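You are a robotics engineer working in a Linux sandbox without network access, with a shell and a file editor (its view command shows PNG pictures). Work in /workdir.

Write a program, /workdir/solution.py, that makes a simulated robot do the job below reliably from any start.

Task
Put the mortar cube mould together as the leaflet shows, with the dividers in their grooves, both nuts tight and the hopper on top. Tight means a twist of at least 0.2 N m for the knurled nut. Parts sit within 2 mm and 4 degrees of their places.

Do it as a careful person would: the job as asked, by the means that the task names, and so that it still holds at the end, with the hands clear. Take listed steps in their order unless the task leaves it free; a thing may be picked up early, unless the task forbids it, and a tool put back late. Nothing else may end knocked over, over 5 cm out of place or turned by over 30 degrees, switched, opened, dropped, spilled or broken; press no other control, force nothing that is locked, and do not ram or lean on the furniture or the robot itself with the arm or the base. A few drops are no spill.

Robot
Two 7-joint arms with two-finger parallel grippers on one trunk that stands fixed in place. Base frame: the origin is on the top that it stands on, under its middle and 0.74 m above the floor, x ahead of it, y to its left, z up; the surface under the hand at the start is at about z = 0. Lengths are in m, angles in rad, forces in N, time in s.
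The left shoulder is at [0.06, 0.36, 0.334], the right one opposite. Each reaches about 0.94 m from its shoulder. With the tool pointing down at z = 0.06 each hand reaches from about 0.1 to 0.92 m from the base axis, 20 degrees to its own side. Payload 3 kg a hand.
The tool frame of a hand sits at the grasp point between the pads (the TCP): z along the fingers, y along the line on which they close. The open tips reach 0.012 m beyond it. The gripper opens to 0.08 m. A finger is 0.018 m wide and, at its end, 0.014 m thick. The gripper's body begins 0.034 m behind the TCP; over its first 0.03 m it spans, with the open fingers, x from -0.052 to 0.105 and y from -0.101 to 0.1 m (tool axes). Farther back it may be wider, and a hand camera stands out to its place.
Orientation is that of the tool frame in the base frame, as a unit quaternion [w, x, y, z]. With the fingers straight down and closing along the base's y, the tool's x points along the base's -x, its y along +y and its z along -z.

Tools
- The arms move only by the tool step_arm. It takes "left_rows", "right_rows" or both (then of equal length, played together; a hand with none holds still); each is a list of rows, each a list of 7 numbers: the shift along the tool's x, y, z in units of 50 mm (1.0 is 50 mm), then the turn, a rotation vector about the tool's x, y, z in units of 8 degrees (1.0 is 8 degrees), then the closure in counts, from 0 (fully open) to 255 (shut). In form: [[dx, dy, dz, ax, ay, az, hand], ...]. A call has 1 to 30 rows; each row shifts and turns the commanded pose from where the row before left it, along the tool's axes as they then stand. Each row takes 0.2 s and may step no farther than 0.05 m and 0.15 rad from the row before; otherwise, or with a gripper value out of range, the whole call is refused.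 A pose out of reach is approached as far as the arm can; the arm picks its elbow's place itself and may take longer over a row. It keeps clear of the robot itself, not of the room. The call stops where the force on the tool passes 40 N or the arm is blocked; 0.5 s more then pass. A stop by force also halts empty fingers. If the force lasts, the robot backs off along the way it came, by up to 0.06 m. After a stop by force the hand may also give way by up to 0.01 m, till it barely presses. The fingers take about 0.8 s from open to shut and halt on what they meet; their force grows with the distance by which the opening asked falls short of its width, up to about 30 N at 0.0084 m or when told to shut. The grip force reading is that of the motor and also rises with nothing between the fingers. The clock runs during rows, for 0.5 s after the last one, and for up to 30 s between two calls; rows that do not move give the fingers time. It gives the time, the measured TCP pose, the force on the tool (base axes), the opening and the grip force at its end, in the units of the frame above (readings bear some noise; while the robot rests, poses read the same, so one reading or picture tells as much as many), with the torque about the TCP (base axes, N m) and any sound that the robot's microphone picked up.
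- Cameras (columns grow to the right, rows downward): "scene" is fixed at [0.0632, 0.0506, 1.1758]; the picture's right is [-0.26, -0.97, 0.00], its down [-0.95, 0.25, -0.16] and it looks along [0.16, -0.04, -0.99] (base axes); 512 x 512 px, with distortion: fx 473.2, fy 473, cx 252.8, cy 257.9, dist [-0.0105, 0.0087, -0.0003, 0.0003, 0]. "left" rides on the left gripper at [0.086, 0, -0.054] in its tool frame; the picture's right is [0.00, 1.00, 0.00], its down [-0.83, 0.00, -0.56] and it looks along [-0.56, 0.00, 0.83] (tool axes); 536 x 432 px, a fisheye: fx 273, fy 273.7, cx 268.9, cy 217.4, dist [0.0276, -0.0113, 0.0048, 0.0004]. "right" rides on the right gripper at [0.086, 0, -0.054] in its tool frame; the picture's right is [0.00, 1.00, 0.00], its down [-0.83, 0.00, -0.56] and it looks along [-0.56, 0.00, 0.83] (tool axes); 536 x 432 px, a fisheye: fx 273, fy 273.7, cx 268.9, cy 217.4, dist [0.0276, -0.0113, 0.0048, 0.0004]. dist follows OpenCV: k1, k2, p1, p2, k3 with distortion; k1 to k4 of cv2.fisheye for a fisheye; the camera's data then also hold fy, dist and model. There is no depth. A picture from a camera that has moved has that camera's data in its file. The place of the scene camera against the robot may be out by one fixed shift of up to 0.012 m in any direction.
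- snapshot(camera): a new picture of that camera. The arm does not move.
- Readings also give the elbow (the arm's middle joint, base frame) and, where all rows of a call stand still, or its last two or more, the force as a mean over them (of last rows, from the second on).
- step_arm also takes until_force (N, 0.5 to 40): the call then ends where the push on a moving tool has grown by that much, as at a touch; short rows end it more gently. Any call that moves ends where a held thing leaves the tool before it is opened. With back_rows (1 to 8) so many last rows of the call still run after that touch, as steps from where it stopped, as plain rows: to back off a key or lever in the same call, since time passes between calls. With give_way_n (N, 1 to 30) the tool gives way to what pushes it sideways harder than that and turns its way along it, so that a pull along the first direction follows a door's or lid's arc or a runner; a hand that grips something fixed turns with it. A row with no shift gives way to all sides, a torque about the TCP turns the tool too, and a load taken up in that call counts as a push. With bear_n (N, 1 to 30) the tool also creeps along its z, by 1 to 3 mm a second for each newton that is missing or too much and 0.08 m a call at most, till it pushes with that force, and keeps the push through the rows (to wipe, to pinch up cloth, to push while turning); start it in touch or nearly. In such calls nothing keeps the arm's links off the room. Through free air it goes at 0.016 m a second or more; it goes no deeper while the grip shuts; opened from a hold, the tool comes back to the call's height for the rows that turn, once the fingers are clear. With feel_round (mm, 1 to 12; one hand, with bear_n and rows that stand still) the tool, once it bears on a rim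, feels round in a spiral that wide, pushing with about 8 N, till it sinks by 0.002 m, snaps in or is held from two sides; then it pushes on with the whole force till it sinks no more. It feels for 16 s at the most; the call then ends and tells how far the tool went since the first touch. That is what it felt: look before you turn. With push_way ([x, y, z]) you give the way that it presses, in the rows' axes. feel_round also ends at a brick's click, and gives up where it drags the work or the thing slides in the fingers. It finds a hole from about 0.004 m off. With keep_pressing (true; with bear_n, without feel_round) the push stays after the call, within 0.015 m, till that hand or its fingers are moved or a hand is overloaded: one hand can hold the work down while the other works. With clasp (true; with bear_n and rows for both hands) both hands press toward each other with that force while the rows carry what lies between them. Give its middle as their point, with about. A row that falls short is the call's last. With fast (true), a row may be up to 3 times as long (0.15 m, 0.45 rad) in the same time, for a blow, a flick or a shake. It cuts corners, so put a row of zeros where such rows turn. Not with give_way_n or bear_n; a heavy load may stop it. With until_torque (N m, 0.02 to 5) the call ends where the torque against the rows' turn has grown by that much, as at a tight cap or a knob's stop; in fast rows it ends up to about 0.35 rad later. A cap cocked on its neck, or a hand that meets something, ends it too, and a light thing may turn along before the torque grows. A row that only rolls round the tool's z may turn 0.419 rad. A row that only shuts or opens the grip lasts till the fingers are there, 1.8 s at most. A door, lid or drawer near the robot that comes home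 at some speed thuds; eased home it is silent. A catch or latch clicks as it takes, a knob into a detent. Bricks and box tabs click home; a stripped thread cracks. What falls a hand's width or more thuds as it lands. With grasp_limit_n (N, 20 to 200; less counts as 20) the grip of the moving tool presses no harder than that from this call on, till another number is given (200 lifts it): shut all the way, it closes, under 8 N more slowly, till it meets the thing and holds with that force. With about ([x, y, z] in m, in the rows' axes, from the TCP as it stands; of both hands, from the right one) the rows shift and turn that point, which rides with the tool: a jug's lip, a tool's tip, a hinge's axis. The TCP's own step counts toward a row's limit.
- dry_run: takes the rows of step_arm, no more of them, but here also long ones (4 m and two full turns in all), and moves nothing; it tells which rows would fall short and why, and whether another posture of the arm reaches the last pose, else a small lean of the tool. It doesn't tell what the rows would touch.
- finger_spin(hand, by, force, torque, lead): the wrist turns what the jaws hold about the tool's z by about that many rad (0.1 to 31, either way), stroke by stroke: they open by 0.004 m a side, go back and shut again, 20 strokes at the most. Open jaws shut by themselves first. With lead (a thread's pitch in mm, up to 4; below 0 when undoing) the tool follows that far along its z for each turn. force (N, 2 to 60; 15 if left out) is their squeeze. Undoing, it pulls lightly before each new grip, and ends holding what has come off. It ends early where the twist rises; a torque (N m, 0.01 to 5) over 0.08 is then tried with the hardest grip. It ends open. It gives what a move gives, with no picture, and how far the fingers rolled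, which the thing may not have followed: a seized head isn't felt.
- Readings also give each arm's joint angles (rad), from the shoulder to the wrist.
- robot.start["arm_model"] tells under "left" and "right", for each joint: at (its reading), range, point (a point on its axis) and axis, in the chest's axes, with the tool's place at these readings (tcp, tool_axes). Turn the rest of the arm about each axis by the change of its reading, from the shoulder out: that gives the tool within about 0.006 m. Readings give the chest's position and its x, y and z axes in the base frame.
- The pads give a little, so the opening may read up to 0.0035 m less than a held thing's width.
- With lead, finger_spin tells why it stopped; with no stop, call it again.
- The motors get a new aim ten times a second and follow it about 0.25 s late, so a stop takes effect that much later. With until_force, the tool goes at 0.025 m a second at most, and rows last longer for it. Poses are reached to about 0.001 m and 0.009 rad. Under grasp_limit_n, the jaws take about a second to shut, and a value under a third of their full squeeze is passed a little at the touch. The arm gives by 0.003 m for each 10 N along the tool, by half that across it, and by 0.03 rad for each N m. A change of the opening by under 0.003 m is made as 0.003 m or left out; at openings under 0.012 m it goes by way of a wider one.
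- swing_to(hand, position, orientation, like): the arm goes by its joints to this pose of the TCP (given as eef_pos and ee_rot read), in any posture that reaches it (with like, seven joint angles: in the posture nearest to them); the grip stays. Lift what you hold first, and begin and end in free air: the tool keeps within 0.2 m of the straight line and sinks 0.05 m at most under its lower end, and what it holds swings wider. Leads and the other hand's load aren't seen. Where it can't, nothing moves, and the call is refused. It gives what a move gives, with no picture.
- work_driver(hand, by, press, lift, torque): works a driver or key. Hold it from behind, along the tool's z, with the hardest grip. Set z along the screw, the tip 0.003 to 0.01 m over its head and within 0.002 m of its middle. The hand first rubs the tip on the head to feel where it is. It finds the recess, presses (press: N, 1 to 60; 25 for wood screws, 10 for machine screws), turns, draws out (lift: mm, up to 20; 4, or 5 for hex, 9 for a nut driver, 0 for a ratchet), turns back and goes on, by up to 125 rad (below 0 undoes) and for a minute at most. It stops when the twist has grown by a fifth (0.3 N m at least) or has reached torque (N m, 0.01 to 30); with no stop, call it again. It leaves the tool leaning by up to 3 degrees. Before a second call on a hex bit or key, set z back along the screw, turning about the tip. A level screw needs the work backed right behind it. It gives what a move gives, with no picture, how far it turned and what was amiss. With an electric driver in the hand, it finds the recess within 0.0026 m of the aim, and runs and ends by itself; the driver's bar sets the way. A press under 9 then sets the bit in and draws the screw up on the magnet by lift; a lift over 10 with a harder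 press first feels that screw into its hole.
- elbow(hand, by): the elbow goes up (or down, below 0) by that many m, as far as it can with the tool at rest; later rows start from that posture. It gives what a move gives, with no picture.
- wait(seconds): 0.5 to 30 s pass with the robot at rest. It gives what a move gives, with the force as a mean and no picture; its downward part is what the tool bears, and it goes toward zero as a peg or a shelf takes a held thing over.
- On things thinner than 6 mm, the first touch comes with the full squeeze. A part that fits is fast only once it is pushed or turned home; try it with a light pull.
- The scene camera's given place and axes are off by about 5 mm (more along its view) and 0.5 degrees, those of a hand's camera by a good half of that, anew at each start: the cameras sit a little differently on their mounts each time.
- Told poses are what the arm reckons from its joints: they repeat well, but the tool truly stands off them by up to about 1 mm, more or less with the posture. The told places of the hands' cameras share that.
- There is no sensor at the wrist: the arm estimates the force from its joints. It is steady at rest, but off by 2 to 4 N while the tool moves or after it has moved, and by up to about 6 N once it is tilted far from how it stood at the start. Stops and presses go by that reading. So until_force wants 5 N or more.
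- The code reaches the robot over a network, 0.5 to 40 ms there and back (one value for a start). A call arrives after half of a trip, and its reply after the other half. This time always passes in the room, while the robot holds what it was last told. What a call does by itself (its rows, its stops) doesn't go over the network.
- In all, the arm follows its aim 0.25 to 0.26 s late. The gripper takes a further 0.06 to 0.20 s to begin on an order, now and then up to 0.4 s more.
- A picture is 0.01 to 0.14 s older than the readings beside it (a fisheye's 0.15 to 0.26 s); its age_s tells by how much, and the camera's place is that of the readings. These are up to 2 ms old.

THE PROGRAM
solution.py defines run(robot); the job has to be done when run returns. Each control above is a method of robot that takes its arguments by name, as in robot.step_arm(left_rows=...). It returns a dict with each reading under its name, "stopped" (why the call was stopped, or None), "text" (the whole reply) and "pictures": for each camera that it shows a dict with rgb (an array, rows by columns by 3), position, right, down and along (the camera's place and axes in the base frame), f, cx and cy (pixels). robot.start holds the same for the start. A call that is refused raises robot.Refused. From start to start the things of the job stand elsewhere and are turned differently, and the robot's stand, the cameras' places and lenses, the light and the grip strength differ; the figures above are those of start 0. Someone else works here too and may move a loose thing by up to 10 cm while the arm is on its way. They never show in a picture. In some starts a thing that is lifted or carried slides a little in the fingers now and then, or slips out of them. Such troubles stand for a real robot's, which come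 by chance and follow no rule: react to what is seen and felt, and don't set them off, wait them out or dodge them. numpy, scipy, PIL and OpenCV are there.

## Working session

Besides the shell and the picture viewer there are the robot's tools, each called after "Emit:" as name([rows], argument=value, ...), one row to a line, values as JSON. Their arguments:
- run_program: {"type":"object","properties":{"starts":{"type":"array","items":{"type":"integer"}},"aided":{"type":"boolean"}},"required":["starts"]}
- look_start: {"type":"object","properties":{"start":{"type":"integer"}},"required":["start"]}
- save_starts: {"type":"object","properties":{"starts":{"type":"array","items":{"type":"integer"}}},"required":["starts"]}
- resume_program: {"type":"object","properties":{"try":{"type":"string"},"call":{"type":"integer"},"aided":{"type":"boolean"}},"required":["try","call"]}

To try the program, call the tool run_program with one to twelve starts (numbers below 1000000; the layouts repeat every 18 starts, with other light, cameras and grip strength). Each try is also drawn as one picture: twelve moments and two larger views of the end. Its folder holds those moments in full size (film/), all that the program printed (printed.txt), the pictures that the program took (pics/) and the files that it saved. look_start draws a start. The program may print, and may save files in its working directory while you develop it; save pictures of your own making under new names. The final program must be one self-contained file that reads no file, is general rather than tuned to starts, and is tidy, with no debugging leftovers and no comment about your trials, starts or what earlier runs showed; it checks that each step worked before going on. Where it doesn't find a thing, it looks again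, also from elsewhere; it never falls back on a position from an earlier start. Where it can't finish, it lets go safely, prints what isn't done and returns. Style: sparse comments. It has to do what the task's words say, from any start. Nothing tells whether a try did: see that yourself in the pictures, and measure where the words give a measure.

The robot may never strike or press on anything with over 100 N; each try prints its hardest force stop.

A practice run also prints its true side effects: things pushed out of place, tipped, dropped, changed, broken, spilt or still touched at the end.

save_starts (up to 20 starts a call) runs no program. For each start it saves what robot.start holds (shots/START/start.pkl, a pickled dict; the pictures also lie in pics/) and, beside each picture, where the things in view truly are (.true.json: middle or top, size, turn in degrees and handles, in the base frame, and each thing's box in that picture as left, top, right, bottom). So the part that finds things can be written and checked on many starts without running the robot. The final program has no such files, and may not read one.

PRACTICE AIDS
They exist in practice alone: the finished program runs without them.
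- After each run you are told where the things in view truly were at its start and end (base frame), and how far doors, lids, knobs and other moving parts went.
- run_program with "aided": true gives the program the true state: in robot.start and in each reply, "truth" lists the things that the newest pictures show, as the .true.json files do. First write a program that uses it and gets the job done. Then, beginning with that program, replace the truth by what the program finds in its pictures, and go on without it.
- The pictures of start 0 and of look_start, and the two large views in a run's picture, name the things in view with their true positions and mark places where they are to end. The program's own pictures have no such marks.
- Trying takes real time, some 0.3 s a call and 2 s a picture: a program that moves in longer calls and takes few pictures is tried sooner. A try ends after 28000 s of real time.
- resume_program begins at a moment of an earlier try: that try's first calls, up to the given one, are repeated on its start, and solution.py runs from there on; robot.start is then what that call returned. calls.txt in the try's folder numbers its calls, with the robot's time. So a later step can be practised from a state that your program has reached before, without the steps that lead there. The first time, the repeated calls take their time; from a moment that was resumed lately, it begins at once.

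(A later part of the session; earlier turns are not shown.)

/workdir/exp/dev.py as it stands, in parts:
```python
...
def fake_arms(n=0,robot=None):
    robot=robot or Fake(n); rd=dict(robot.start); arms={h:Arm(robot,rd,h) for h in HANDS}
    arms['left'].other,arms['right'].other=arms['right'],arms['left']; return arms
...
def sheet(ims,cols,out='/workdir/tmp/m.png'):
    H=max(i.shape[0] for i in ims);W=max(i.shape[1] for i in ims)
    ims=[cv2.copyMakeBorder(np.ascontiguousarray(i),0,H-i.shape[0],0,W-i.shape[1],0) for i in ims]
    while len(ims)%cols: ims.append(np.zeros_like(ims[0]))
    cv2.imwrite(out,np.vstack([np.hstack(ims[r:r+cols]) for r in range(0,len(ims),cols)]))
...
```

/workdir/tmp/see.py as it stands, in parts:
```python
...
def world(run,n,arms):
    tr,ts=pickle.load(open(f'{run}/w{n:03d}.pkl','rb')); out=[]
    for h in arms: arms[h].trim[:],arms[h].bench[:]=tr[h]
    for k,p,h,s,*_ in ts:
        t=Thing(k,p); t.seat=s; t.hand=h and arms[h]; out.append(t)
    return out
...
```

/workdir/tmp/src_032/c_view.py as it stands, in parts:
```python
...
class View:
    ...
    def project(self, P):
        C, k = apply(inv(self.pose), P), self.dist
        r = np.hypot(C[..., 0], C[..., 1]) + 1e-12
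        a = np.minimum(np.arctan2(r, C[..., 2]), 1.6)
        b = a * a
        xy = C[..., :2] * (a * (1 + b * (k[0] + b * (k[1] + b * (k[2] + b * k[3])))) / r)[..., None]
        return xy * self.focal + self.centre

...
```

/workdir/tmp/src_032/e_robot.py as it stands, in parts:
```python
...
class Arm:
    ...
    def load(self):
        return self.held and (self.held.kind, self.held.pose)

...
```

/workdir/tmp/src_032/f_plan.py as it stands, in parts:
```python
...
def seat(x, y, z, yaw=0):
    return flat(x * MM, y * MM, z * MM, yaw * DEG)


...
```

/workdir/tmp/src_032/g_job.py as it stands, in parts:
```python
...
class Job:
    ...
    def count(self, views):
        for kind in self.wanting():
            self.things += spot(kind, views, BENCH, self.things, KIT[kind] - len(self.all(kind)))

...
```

View /workdir/tmp/m.png

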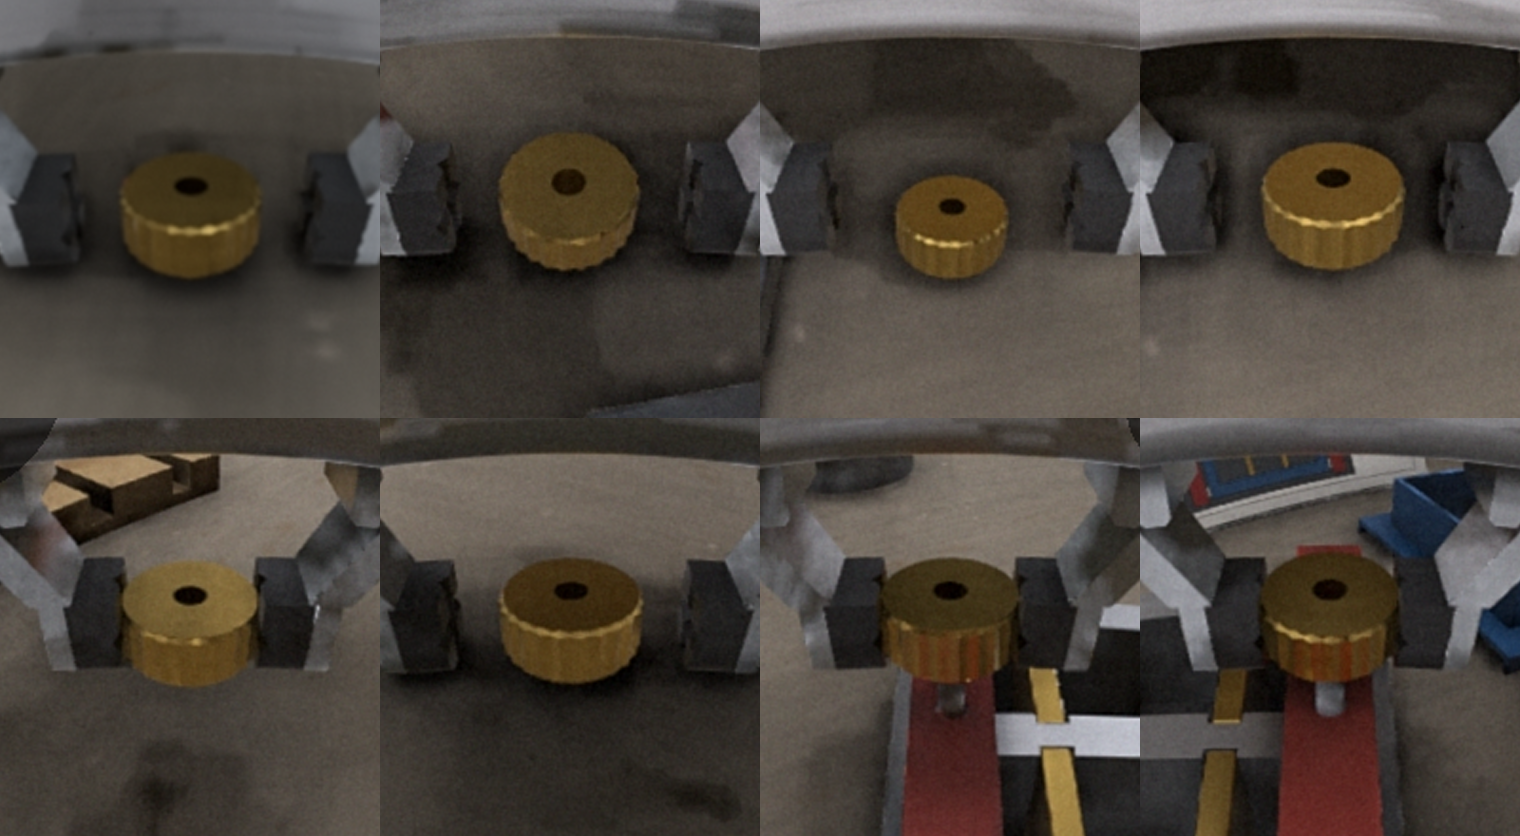

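```bash
cd /workdir && python - <<'E'
import re,glob,collections
c=collections.Counter()
for f in sorted(glob.glob('runs/0[1-3][0-9]_*/log.txt')):
    s=open(f).read()
    for m in re.finditer(r'## c\d+ plan nut [^\n]*seat[^\n]*\n(.*?)\n## ([^\n]*)',s,re.S):
        n=m[1].count('until_force=7')
        if n: c[n]+=1
        if n>1: print(f,n,m[2][:50])
    for m in re.finditer(r'## hunt nut[^\n]*',s): print('   ',f[5:16],m[0][:110])
print(c)
E
sed -n '/c719 plan/,/c758 TROUBLE/p' runs/032_start56/log.txt | grep "until_force=7" | cut -c1-100; grep -n "def nut_shape" -A14 src/b_shapes.py; sed -n 123,162p src/b_shapes.py; export OMP_NUM_THREADS=1; python - <<'E'
exec(open('/workdir/tmp/see.py').read().split("if __name__")[0])
run='/workdir/runs/032_start56'; arms=fake_arms(56); ims=[]
for k in (148,152,153,154,155,156,157,163):
    world(run,k,arms); v=load(f'{run}/s{k:03d}.pkl',arms); u,w=v.project(np.array([[.359,.249 if k<160 else .281,.01]]))[0].astype(int); r=18 if 151<k<157 else 36
    ims.append(cv2.resize(v.rgb[w-r:w+r,u-r:u+r,::-1].astype(np.uint8)[::-1,::-1],(300,300),interpolation=cv2.INTER_CUBIC))
sheet(ims,4)
E
```

```text
runs/016_start37/log.txt 2 seated nut  [-0.6 -0.3 0.4] [-0.3 0.1 -0.0] [0.72 
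runs/016_start48/log.txt 2 seated nut  [-0.0 0.2 0.1] [-0.1 -0.1 -0.0] [0.76 
runs/016_start49/log.txt 3 seated nut  [0.0 0.6 0.5] [-0.1 -0.3 0.0] [0.70 28
runs/017_start49/log.txt 2 seated nut  [0.0 -0.2 0.1] [0.2 -0.1 0.0] [0.75 27
runs/021_start26/log.txt 2 seated nut  [0.3 -0.2 0.6][-0.2 0.3 0.0] [0.81 282
runs/021_start33/log.txt 2 seated nut  [-0.3 0.3 0.3][0.1 0.1 0.0] [0.88 262.
    021_start33 ## hunt nut s143+5 [117.9 172.3 -0.3][0.0 0.0 -0.0] up [-0.00 0.00 1.00] 0.78 cpu 2
runs/021_start38/log.txt 3 seated nut  [0.5 0.8 0.6][0.0 -0.2 0.0] [0.74 266.
runs/021_start42/log.txt 2 seated nut  [0.4 -1.0 0.6][-0.0 -0.4 -0.0] [0.63 2
runs/021_start43/log.txt 4 seated nut  [0.3 0.7 0.5][0.0 -0.3 -0.0] [0.74 280
    021_start43 ## hunt nut s147+5 [358.7 241.0 -0.3][0.0 0.0 -0.0] up [-0.00 0.00 1.00] 0.73 cpu 3
    021_start46 ## hunt nut s176+5 [128.8 287.0 -0.3][0.0 -0.0 -0.0] up [0.00 0.00 1.00] 0.77 cpu 2
runs/021_start47/log.txt 3 seated nut  [0.1 0.7 0.6][0.3 -0.1 0.0] [0.77 269.
    022_start0/ ## hunt nut s99+5 [386.7 416.2 -0.3][0.0 0.0 -0.0] up [-0.00 0.00 1.00] 0.72 cpu 2
    022_start12 ## hunt nut s145+5 [480.3 -140.1 -0.3][0.0 0.0 0.0] up [-0.00 0.00 1.00] 0.68 cpu 3
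    022_start13 ## hunt nut s78+5 [569.3 339.8 -0.3][0.0 0.0 -0.0] up [-0.00 0.00 1.00] 0.75 cpu 2
    022_start16 ## hunt nut s92+5 [525.8 493.5 -0.3][-0.0 0.0 0.0] up [-0.00 -0.00 1.00] 0.77 cpu 3
    022_start18 ## hunt nut s76+5 [411.6 430.2 -0.3][0.0 0.0 0.0] up [-0.00 0.00 1.00] 0.71 cpu 3
    022_start21 ## hunt nut s82+5 [612.4 271.3 -0.3][0.0 0.0 -0.0] up [-0.00 0.00 1.00] 0.74 cpu 2
    022_start21 ## hunt nut s91+5 [390.3 478.4 -0.3][-0.0 0.0 0.0] up [-0.00 -0.00 1.00] 0.73 cpu 3
    022_start3/ ## hunt nut s215+5 [468.6 460.1 -0.3][0.0 0.0 -0.0] up [-0.00 0.00 1.00] 0.73 cpu 3
    022_start5/ ## hunt nut s92+5 [361.2 388.1 13.0][105.2 -31.9 110.3] up [1.00 -0.00 0.05] 0.65 cpu 2
    022_start5/ ## hunt nut s128+5 [417.8 472.0 -1.4][-4.0 1.2 0.0] up [-0.02 -0.07 1.00] 0.64 cpu 3
runs/023_start57/log.txt 7 seated nut  [0.1 -0.4 0.2][0.1 -0.1 -0.0] [0.74 26
runs/023_start57/log.txt 2 seated nut  [0.3 0.4 0.5][-0.1 -0.2 -0.0] [0.78 26
    023_start57 ## hunt nut s168+5 [696.8 261.9 -0.3][-0.0 0.0 0.0] up [-0.00 -0.00 1.00] 0.75 cpu 3
runs/023_start58/log.txt 2 seated nut  [0.6 0.7 0.3][0.1 -0.0 -0.0] [0.72 279
runs/023_start58/log.txt 7 seated nut  [-0.6 -0.2 0.1][0.1 0.1 -0.0] [0.77 23
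runs/023_start59/log.txt 2 seated nut  [0.5 0.6 0.3][0.3 0.0 -0.0] [0.77 275.
runs/023_start64/log.txt 4 seated nut  [0.4 -0.2 0.6][-0.1 -0.5 -0.0] [0.71 2
runs/023_start71/log.txt 2 seated nut  [0.2 0.1 0.1][-0.0 -0.1 -0.0] [0.73 26
runs/032_start24/log.txt 5 seated nut  [0.3 -0.7 0.4][-0.1 -0.2 -0.0] [0.73 2
    032_start25 ## hunt nut s148+5 [362.9 232.5 -0.3][-0.0 0.0 0.0] up [-0.00 -0.00 1.00] 0.77 cpu 3
runs/032_start27/log.txt 6 seated nut  [-0.3 0.6 0.2][-0.0 -0.2 -0.0] [0.79 2
    032_start35 ## hunt nut s129+5 [216.0 -199.9 -0.3][-0.0 0.0 -0.0] up [-0.00 -0.00 1.00] 0.85 cpu 3
    032_start35 ## hunt nut s138+5 [243.3 -185.7 -0.3][-0.0 0.0 0.0] up [-0.00 -0.00 1.00] 0.80 cpu 3
runs/032_start41/log.txt 4 seated nut  [1.0 -0.7 0.5][-0.0 -0.3 -0.0] [0.71 2
runs/032_start44/log.txt 3 seated nut  [0.6 0.4 0.2][-0.4 -0.0 0.0] [0.84 287
runs/032_start56/log.txt 3 c718 TROUBLE Slid('the nut has slid in the fingers
runs/032_start56/log.txt 8 c758 TROUBLE Trouble('the nut does not go in')
    032_start56 ## hunt nut s152+5 [363.1 249.2 5.5][-1.5 -41.2 -3.9] up [0.66 0.00 0.75] 0.72 cpu 3
Counter({1: 67, 2: 10, 3: 5, 4: 3, 7: 2, 5: 1, 6: 1, 8: 1})
c729 988s step_arm r n=4 until_force=7 p=[357.7 -25.8 90.4] F=[-0.2 -0.5 -0.9] Tz=0.06 w=0.0258 | st
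c733 991s step_arm r n=4 until_force=7 p=[357.7 -25.7 90.4] F=[0.4 -0.1 -0.9] Tz=0.07 w=0.0258 | sto
c737 994s step_arm r n=4 until_force=7 p=[358.0 -26.1 90.4] F=[0.4 0.6 -0.3] Tz=-0.03 w=0.0258 | sto
c741 997s step_arm r n=4 until_force=7 p=[357.1 -25.3 90.2] F=[-0.1 0.0 0.5] Tz=-0.03 w=0.0258 | sto
c745 1000s step_arm r n=4 until_force=7 p=[358.0 -26.4 90.0] F=[-0.9 -0.3 -0.8] Tz=0.04 w=0.0258 | s
c749 1003s step_arm r n=4 until_force=7 p=[357.8 -25.6 90.0] F=[-0.2 -0.8 -0.4] Tz=-0.06 w=0.0258 | 
c753 1006s step_arm r n=4 until_force=7 p=[357.3 -25.2 90.0] F=[0.1 -0.6 0.1] Tz=0.08 w=0.0258 | sto
c757 1009s step_arm r n=5 until_force=7 p=[354.9 -24.8 90.0] F=[-0.7 -0.2 0.5] Tz=0.13 w=0.0258 | st
77:def nut_shape():
78-    s, r = Shape(1.5), 13.2
79-    s.ring(0, 0, 17, r - 0.3)
80-    s.ring(0, 0, 0.3, r - 0.3)
81-    s.ring(0, 0, 17, 3)
82-    s.rod(0, 0, 1, 16, r)
83-    for a in np.arange(15, 90, 15) * DEG:
84-        x, y = (r - 0.3) * np.cos(a), (r - 0.3) * np.sin(a)
85-        s.box((-x, x), (-y, y), (0.3, 17))
86-    return s
87-
88-
89-def hopper_shape():
90-    s = Shape()
91-    s.prism(rectangle(71, 50), 10, 39)

def resting(kind, pose):
    """The pose of a part centred on the origin, lying on the face that is lowest in the given pose."""
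    up = np.argmax(np.abs(pose[2, :3]))
    z, x = np.eye(3)[up] * np.sign(pose[2, up]), np.eye(3)[0 if up else 2]
    T = frame(R=np.array([x, np.cross(z, x), z]))
    corners = apply(T, SHAPES[kind].extent()[0])
    return shifted(T, -np.r_[corners.mean(0)[:2], corners[:, 2].min()])


def righted(kind, pose):
    """The same place of a part, with its top upward if it is alike both ways up."""
    if kind in REVERSIBLE and pose[2, 2] < 0:
        pose = pose @ frame((0, 0, SHAPES[kind].extent()[0, 1, 2])) @ pitched(np.pi)
    if kind == "nut":
        pose = pose @ flat(0, 0, 0, np.arctan2(pose[2, 1], pose[2, 0]) if tilt_of(pose) > 0.1 else -yaw_of(pose))
    return pose


def settled(kind, pose):
    """The pose with the lowest face made level and the middle kept."""
    middle, up = SHAPES[kind].middle(), pose[:3, :3] @ resting(kind, pose)[2, :3]
    R = rot(unit(np.cross(up, (0, 0, 1))) * np.arccos(min(up[2], 1))) @ pose[:3, :3]
    return frame(apply(pose, middle) - R @ middle, R)


def grounded(kind, pose):
    return raised(pose, -lowest(SHAPES[kind].extent(), pose[None])[0])


def lowest(boxes, poses):
    up = poses[:, None, 2, :3]
    return poses[:, 2, 3] + np.minimum(up * boxes[:, 0], up * boxes[:, 1]).sum(2).min(1)


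def boxes_of(*rows):
    s = Shape()
    for row in rows:
        s.box(*row)
    return s.boxes
```

View /workdir/tmp/m.png

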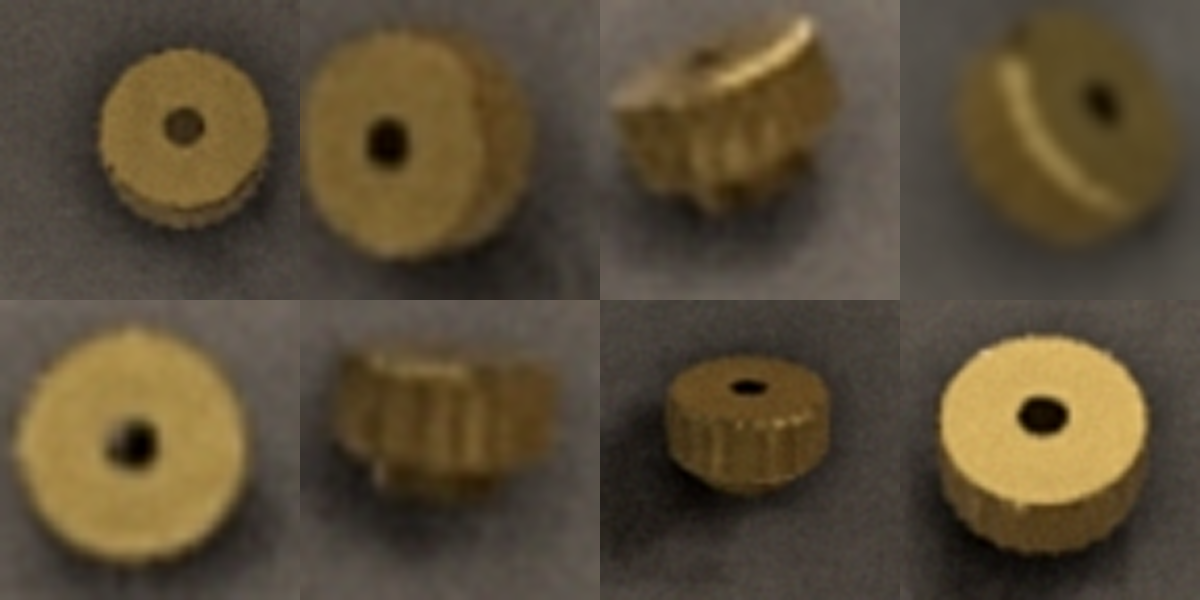

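```bash
cd /workdir && wc -l src/*.py && cat src/b_shapes.py
```

```text
   190 src/a_geom.py
   177 src/b_shapes.py
   243 src/c_view.py
   245 src/c_viewfind.py
   154 src/c_viewhunt.py
   152 src/d_arm.py
   351 src/e_robot.py
   383 src/f_plan.py
   546 src/g_job.py
  2441 total


# ---------------------------------------------------------------- the kit and the hand, in mm

PLATE = 15
STUD_X, STUD_TOP, DOWEL_Y, DOWEL_TOP = 98, 76, 54, 28
WALL_HEIGHT = 40
GROOVES = (-72, -24, 24, 72)
RACK_SLOTS = (-57, -19, 19, 57)
RACK_FLOOR = 6
SHEET = (420, 297)
SHEET_LEAN = 54 * DEG


def base_shape():
    s = Shape()
    s.box((-118.9, 118.9), (-74.2, 74.2), (0, PLATE))
    s.loop(rectangle(118.9, 74.2), PLATE)
    s.loop(rectangle(119.6, 74.8), 0.3)
    for x in (STUD_X, -STUD_X):
        s.rod(x, 0, PLATE + 1, STUD_TOP - 1, 2.85)
        s.box((x - 2.1, x + 2.1), (-2.1, 2.1), (PLATE, STUD_TOP))
        for y in (DOWEL_Y, -DOWEL_Y):
            s.rod(x, y, PLATE, DOWEL_TOP - 3, 2.9)
            s.ring(x, y, DOWEL_TOP, 1.7)
            s.box((x - 2, x + 2), (y - 2, y + 2), (PLATE, DOWEL_TOP - 2))
    s.hull = s.boxes + np.array([[-1, -1, 0], [1, 1, 0]]) * MM
    return s


def wall_shape(grooved):
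    """A wall with grooves in none of its faces, in the +y one or in both."""
    s = Shape()
    grooves = [p for g in GROOVES for p in ((g - 4.45, 7), (g - 4.45, 4), (g + 4.45, 4), (g + 4.45, 7))]
    front, back = ([(-109, 7), *grooves * (grooved > k), (109, 7)] for k in range(2))
    s.prism(front + [(-x, -y) for x, y in back], 0, WALL_HEIGHT)
    s.box((-109, 109), (-4 if grooved > 1 else -7, 4 if grooved else 7), (0, WALL_HEIGHT))
    for a, b in zip([-109] + [g + 4.45 for g in GROOVES], [g - 4.45 for g in GROOVES] + [109]):
        s.box((a, b), (-7, 7), (0, WALL_HEIGHT))
    for x in (STUD_X, -STUD_X):
        s.ring(x, 0, WALL_HEIGHT, 3.25)
    return s


def divider_shape():
    s = Shape(1.5)
    s.box((-22.3, 22.3), (-3.85, 3.85), (0, 40))
    s.prism(rectangle(22.3, 3.85), 0, 40)
    return s


def rack_shape():
    s = Shape()
    s.box((-29.8, 29.8), (-77.9, 77.9), (0, RACK_FLOOR))
    s.loop(rectangle(29.8, 77.9), 0)
    for a, b in zip([-77.9] + [y + 4.5 for y in RACK_SLOTS], [y - 4.5 for y in RACK_SLOTS] + [77.9]):
        s.box((-29.8, 29.8), (a, b), (0, 18))
        s.loop([(29.8, a), (29.8, b), (-29.8, b), (-29.8, a)], 18)
    return s


def clamp_shape():
    s = Shape()
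    s.box((-68.3, 68.3), (-10, 10), (8, 18))
    s.loop(rectangle(68.3, 10), 18)
    s.ring(0, 0, 18, 3.25)
    for p in rectangle(68.3, 10):
        s.line((*p, 0), (*p, 18))
    for e in (1, -1):
        s.box((e * 62.3, e * 68.3), (-10, 10), (0, 18))
        s.line((-62.3, e * 10, 8), (62.3, e * 10, 8))
        s.loop([(e * 62.3, 10), (e * 68.3, 10), (e * 68.3, -10), (e * 62.3, -10)], 0)
    s.hull = s.boxes
    return s


def nut_shape():
    s, r = Shape(1.5), 13.2
    s.ring(0, 0, 17, r - 0.3)
    s.ring(0, 0, 0.3, r - 0.3)
    s.ring(0, 0, 17, 3)
    s.rod(0, 0, 1, 16, r)
    for a in np.arange(15, 90, 15) * DEG:
        x, y = (r - 0.3) * np.cos(a), (r - 0.3) * np.sin(a)
        s.box((-x, x), (-y, y), (0.3, 17))
    return s


def hopper_shape():
    s = Shape()
    s.prism(rectangle(71, 50), 10, 39)
    s.prism(rectangle(68.1, 47), 7, 39)
    s.loop(rectangle(83, 64.7), 10)
    for e in (1, -1):
        s.box((e * 68.1, e * 71), (-50, 50), (7, 39))
        s.box((-71, 71), (e * 47, e * 50), (7, 39))
        s.box((e * 68.1, e * 83), (-64.7, 64.7), (7, 10))
        s.box((-83, 83), (e * 47, e * 64.7), (7, 10))
        s.box((-83, 83), (e * 62.5, e * 64.7), (0, 10))
        s.line((-83, e * 65.3, 0), (83, e * 65.3, 0))
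        s.line((e * 83, -62, 7), (e * 83, 62, 7))
    s.hull = s.boxes
    return s


def leaflet_shape():
    """The sheet on its stand: x runs from its foot to the back; the stand is taken as stairs."""
    s = Shape(4.0)
    w, back, top = SHEET[0] / 2, SHEET[1] * np.cos(SHEET_LEAN), SHEET[1] * np.sin(SHEET_LEAN)
    corners = [(0, -w, 3), (0, w, 3), (back, w, top + 3), (back, -w, top + 3)]
    for a, b in zip(corners, corners[1:] + corners[:1]):
        s.line(a, b)
    for k in np.arange(1, 12) / 12:
        s.box((k * back + 4, back), (-w + 2, w - 2), (0, k * top))
    return s


SHAPES = {"base": base_shape(), "wall": wall_shape(0), "side wall": wall_shape(1), "middle wall": wall_shape(2),
          "divider": divider_shape(), "rack": rack_shape(), "clamp bar": clamp_shape(), "nut": nut_shape(),
          "hopper": hopper_shape(), "leaflet": leaflet_shape()}
REVERSIBLE = ("middle wall", "side wall", "divider", "nut")


def resting(kind, pose):
    """The pose of a part centred on the origin, lying on the face that is lowest in the given pose."""
    up = np.argmax(np.abs(pose[2, :3]))
    z, x = np.eye(3)[up] * np.sign(pose[2, up]), np.eye(3)[0 if up else 2]
    T = frame(R=np.array([x, np.cross(z, x), z]))
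    corners = apply(T, SHAPES[kind].extent()[0])
    return shifted(T, -np.r_[corners.mean(0)[:2], corners[:, 2].min()])


def righted(kind, pose):
    """The same place of a part, with its top upward if it is alike both ways up."""
    if kind in REVERSIBLE and pose[2, 2] < 0:
        pose = pose @ frame((0, 0, SHAPES[kind].extent()[0, 1, 2])) @ pitched(np.pi)
    if kind == "nut":
        pose = pose @ flat(0, 0, 0, np.arctan2(pose[2, 1], pose[2, 0]) if tilt_of(pose) > 0.1 else -yaw_of(pose))
    return pose


def settled(kind, pose):
    """The pose with the lowest face made level and the middle kept."""
    middle, up = SHAPES[kind].middle(), pose[:3, :3] @ resting(kind, pose)[2, :3]
    R = rot(unit(np.cross(up, (0, 0, 1))) * np.arccos(min(up[2], 1))) @ pose[:3, :3]
    return frame(apply(pose, middle) - R @ middle, R)


def grounded(kind, pose):
    return raised(pose, -lowest(SHAPES[kind].extent(), pose[None])[0])


def lowest(boxes, poses):
    up = poses[:, None, 2, :3]
    return poses[:, 2, 3] + np.minimum(up * boxes[:, 0], up * boxes[:, 1]).sum(2).min(1)


def boxes_of(*rows):
    s = Shape()
    for row in rows:
        s.box(*row)
    return s.boxes


# A finger from its pad outward: half width, from and to along the closing line, from and to along the tool.
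FINGER = [(9, 0, 15, -12, 12), (10, 6, 22, -24, -4), (11, 10, 28, -40, -18), (11, 0, 28, -40, -32)]
PALM = boxes_of(((-32, 29), (-104, 104), (-110, -35)))
HAND = boxes_of(((-22, 22), (-103, 103), (-107, -35)), ((-53, 33), (-24, 24), (-110, -34)),
                ((62, 108), (-19, 19), (-85, -44)), ((30, 70), (-10, 10), (-100, -55)))
MAST = boxes_of(((-50, 50), (-32, 32), (0, 55)), ((-32, 32), (-50, 50), (0, 55)), ((-38, 38), (-34, 34), (0, 100)),
                ((-110, 73), (-29, 29), (98, 135)), ((-55, 20), (-26, 26), (130, 300)),
                ((-95, -10), (-26, 26), (300, 500)), ((-180, -45), (-35, 35), (500, 1000)),
                ((-900, -100), (-20, 20), (0, 1000)))
PEDESTAL = boxes_of(((-150, 45), (-96, 96), (0, 16)), ((-135, 55), (-72, 72), (0, 95)))
LEAFLET_SHEET = boxes_of(((0, SHEET[1] + 4), (-SHEET[0] / 2 - 2, SHEET[0] / 2 + 2), (-60, 3)))
LEAFLET_STAND = boxes_of(((120, 260), (-SHEET[0] / 2, SHEET[0] / 2), (0, 170)))
ROOM_WALL = boxes_of(((0, 500), (-2000, 2000), (-500, 2000)))
```

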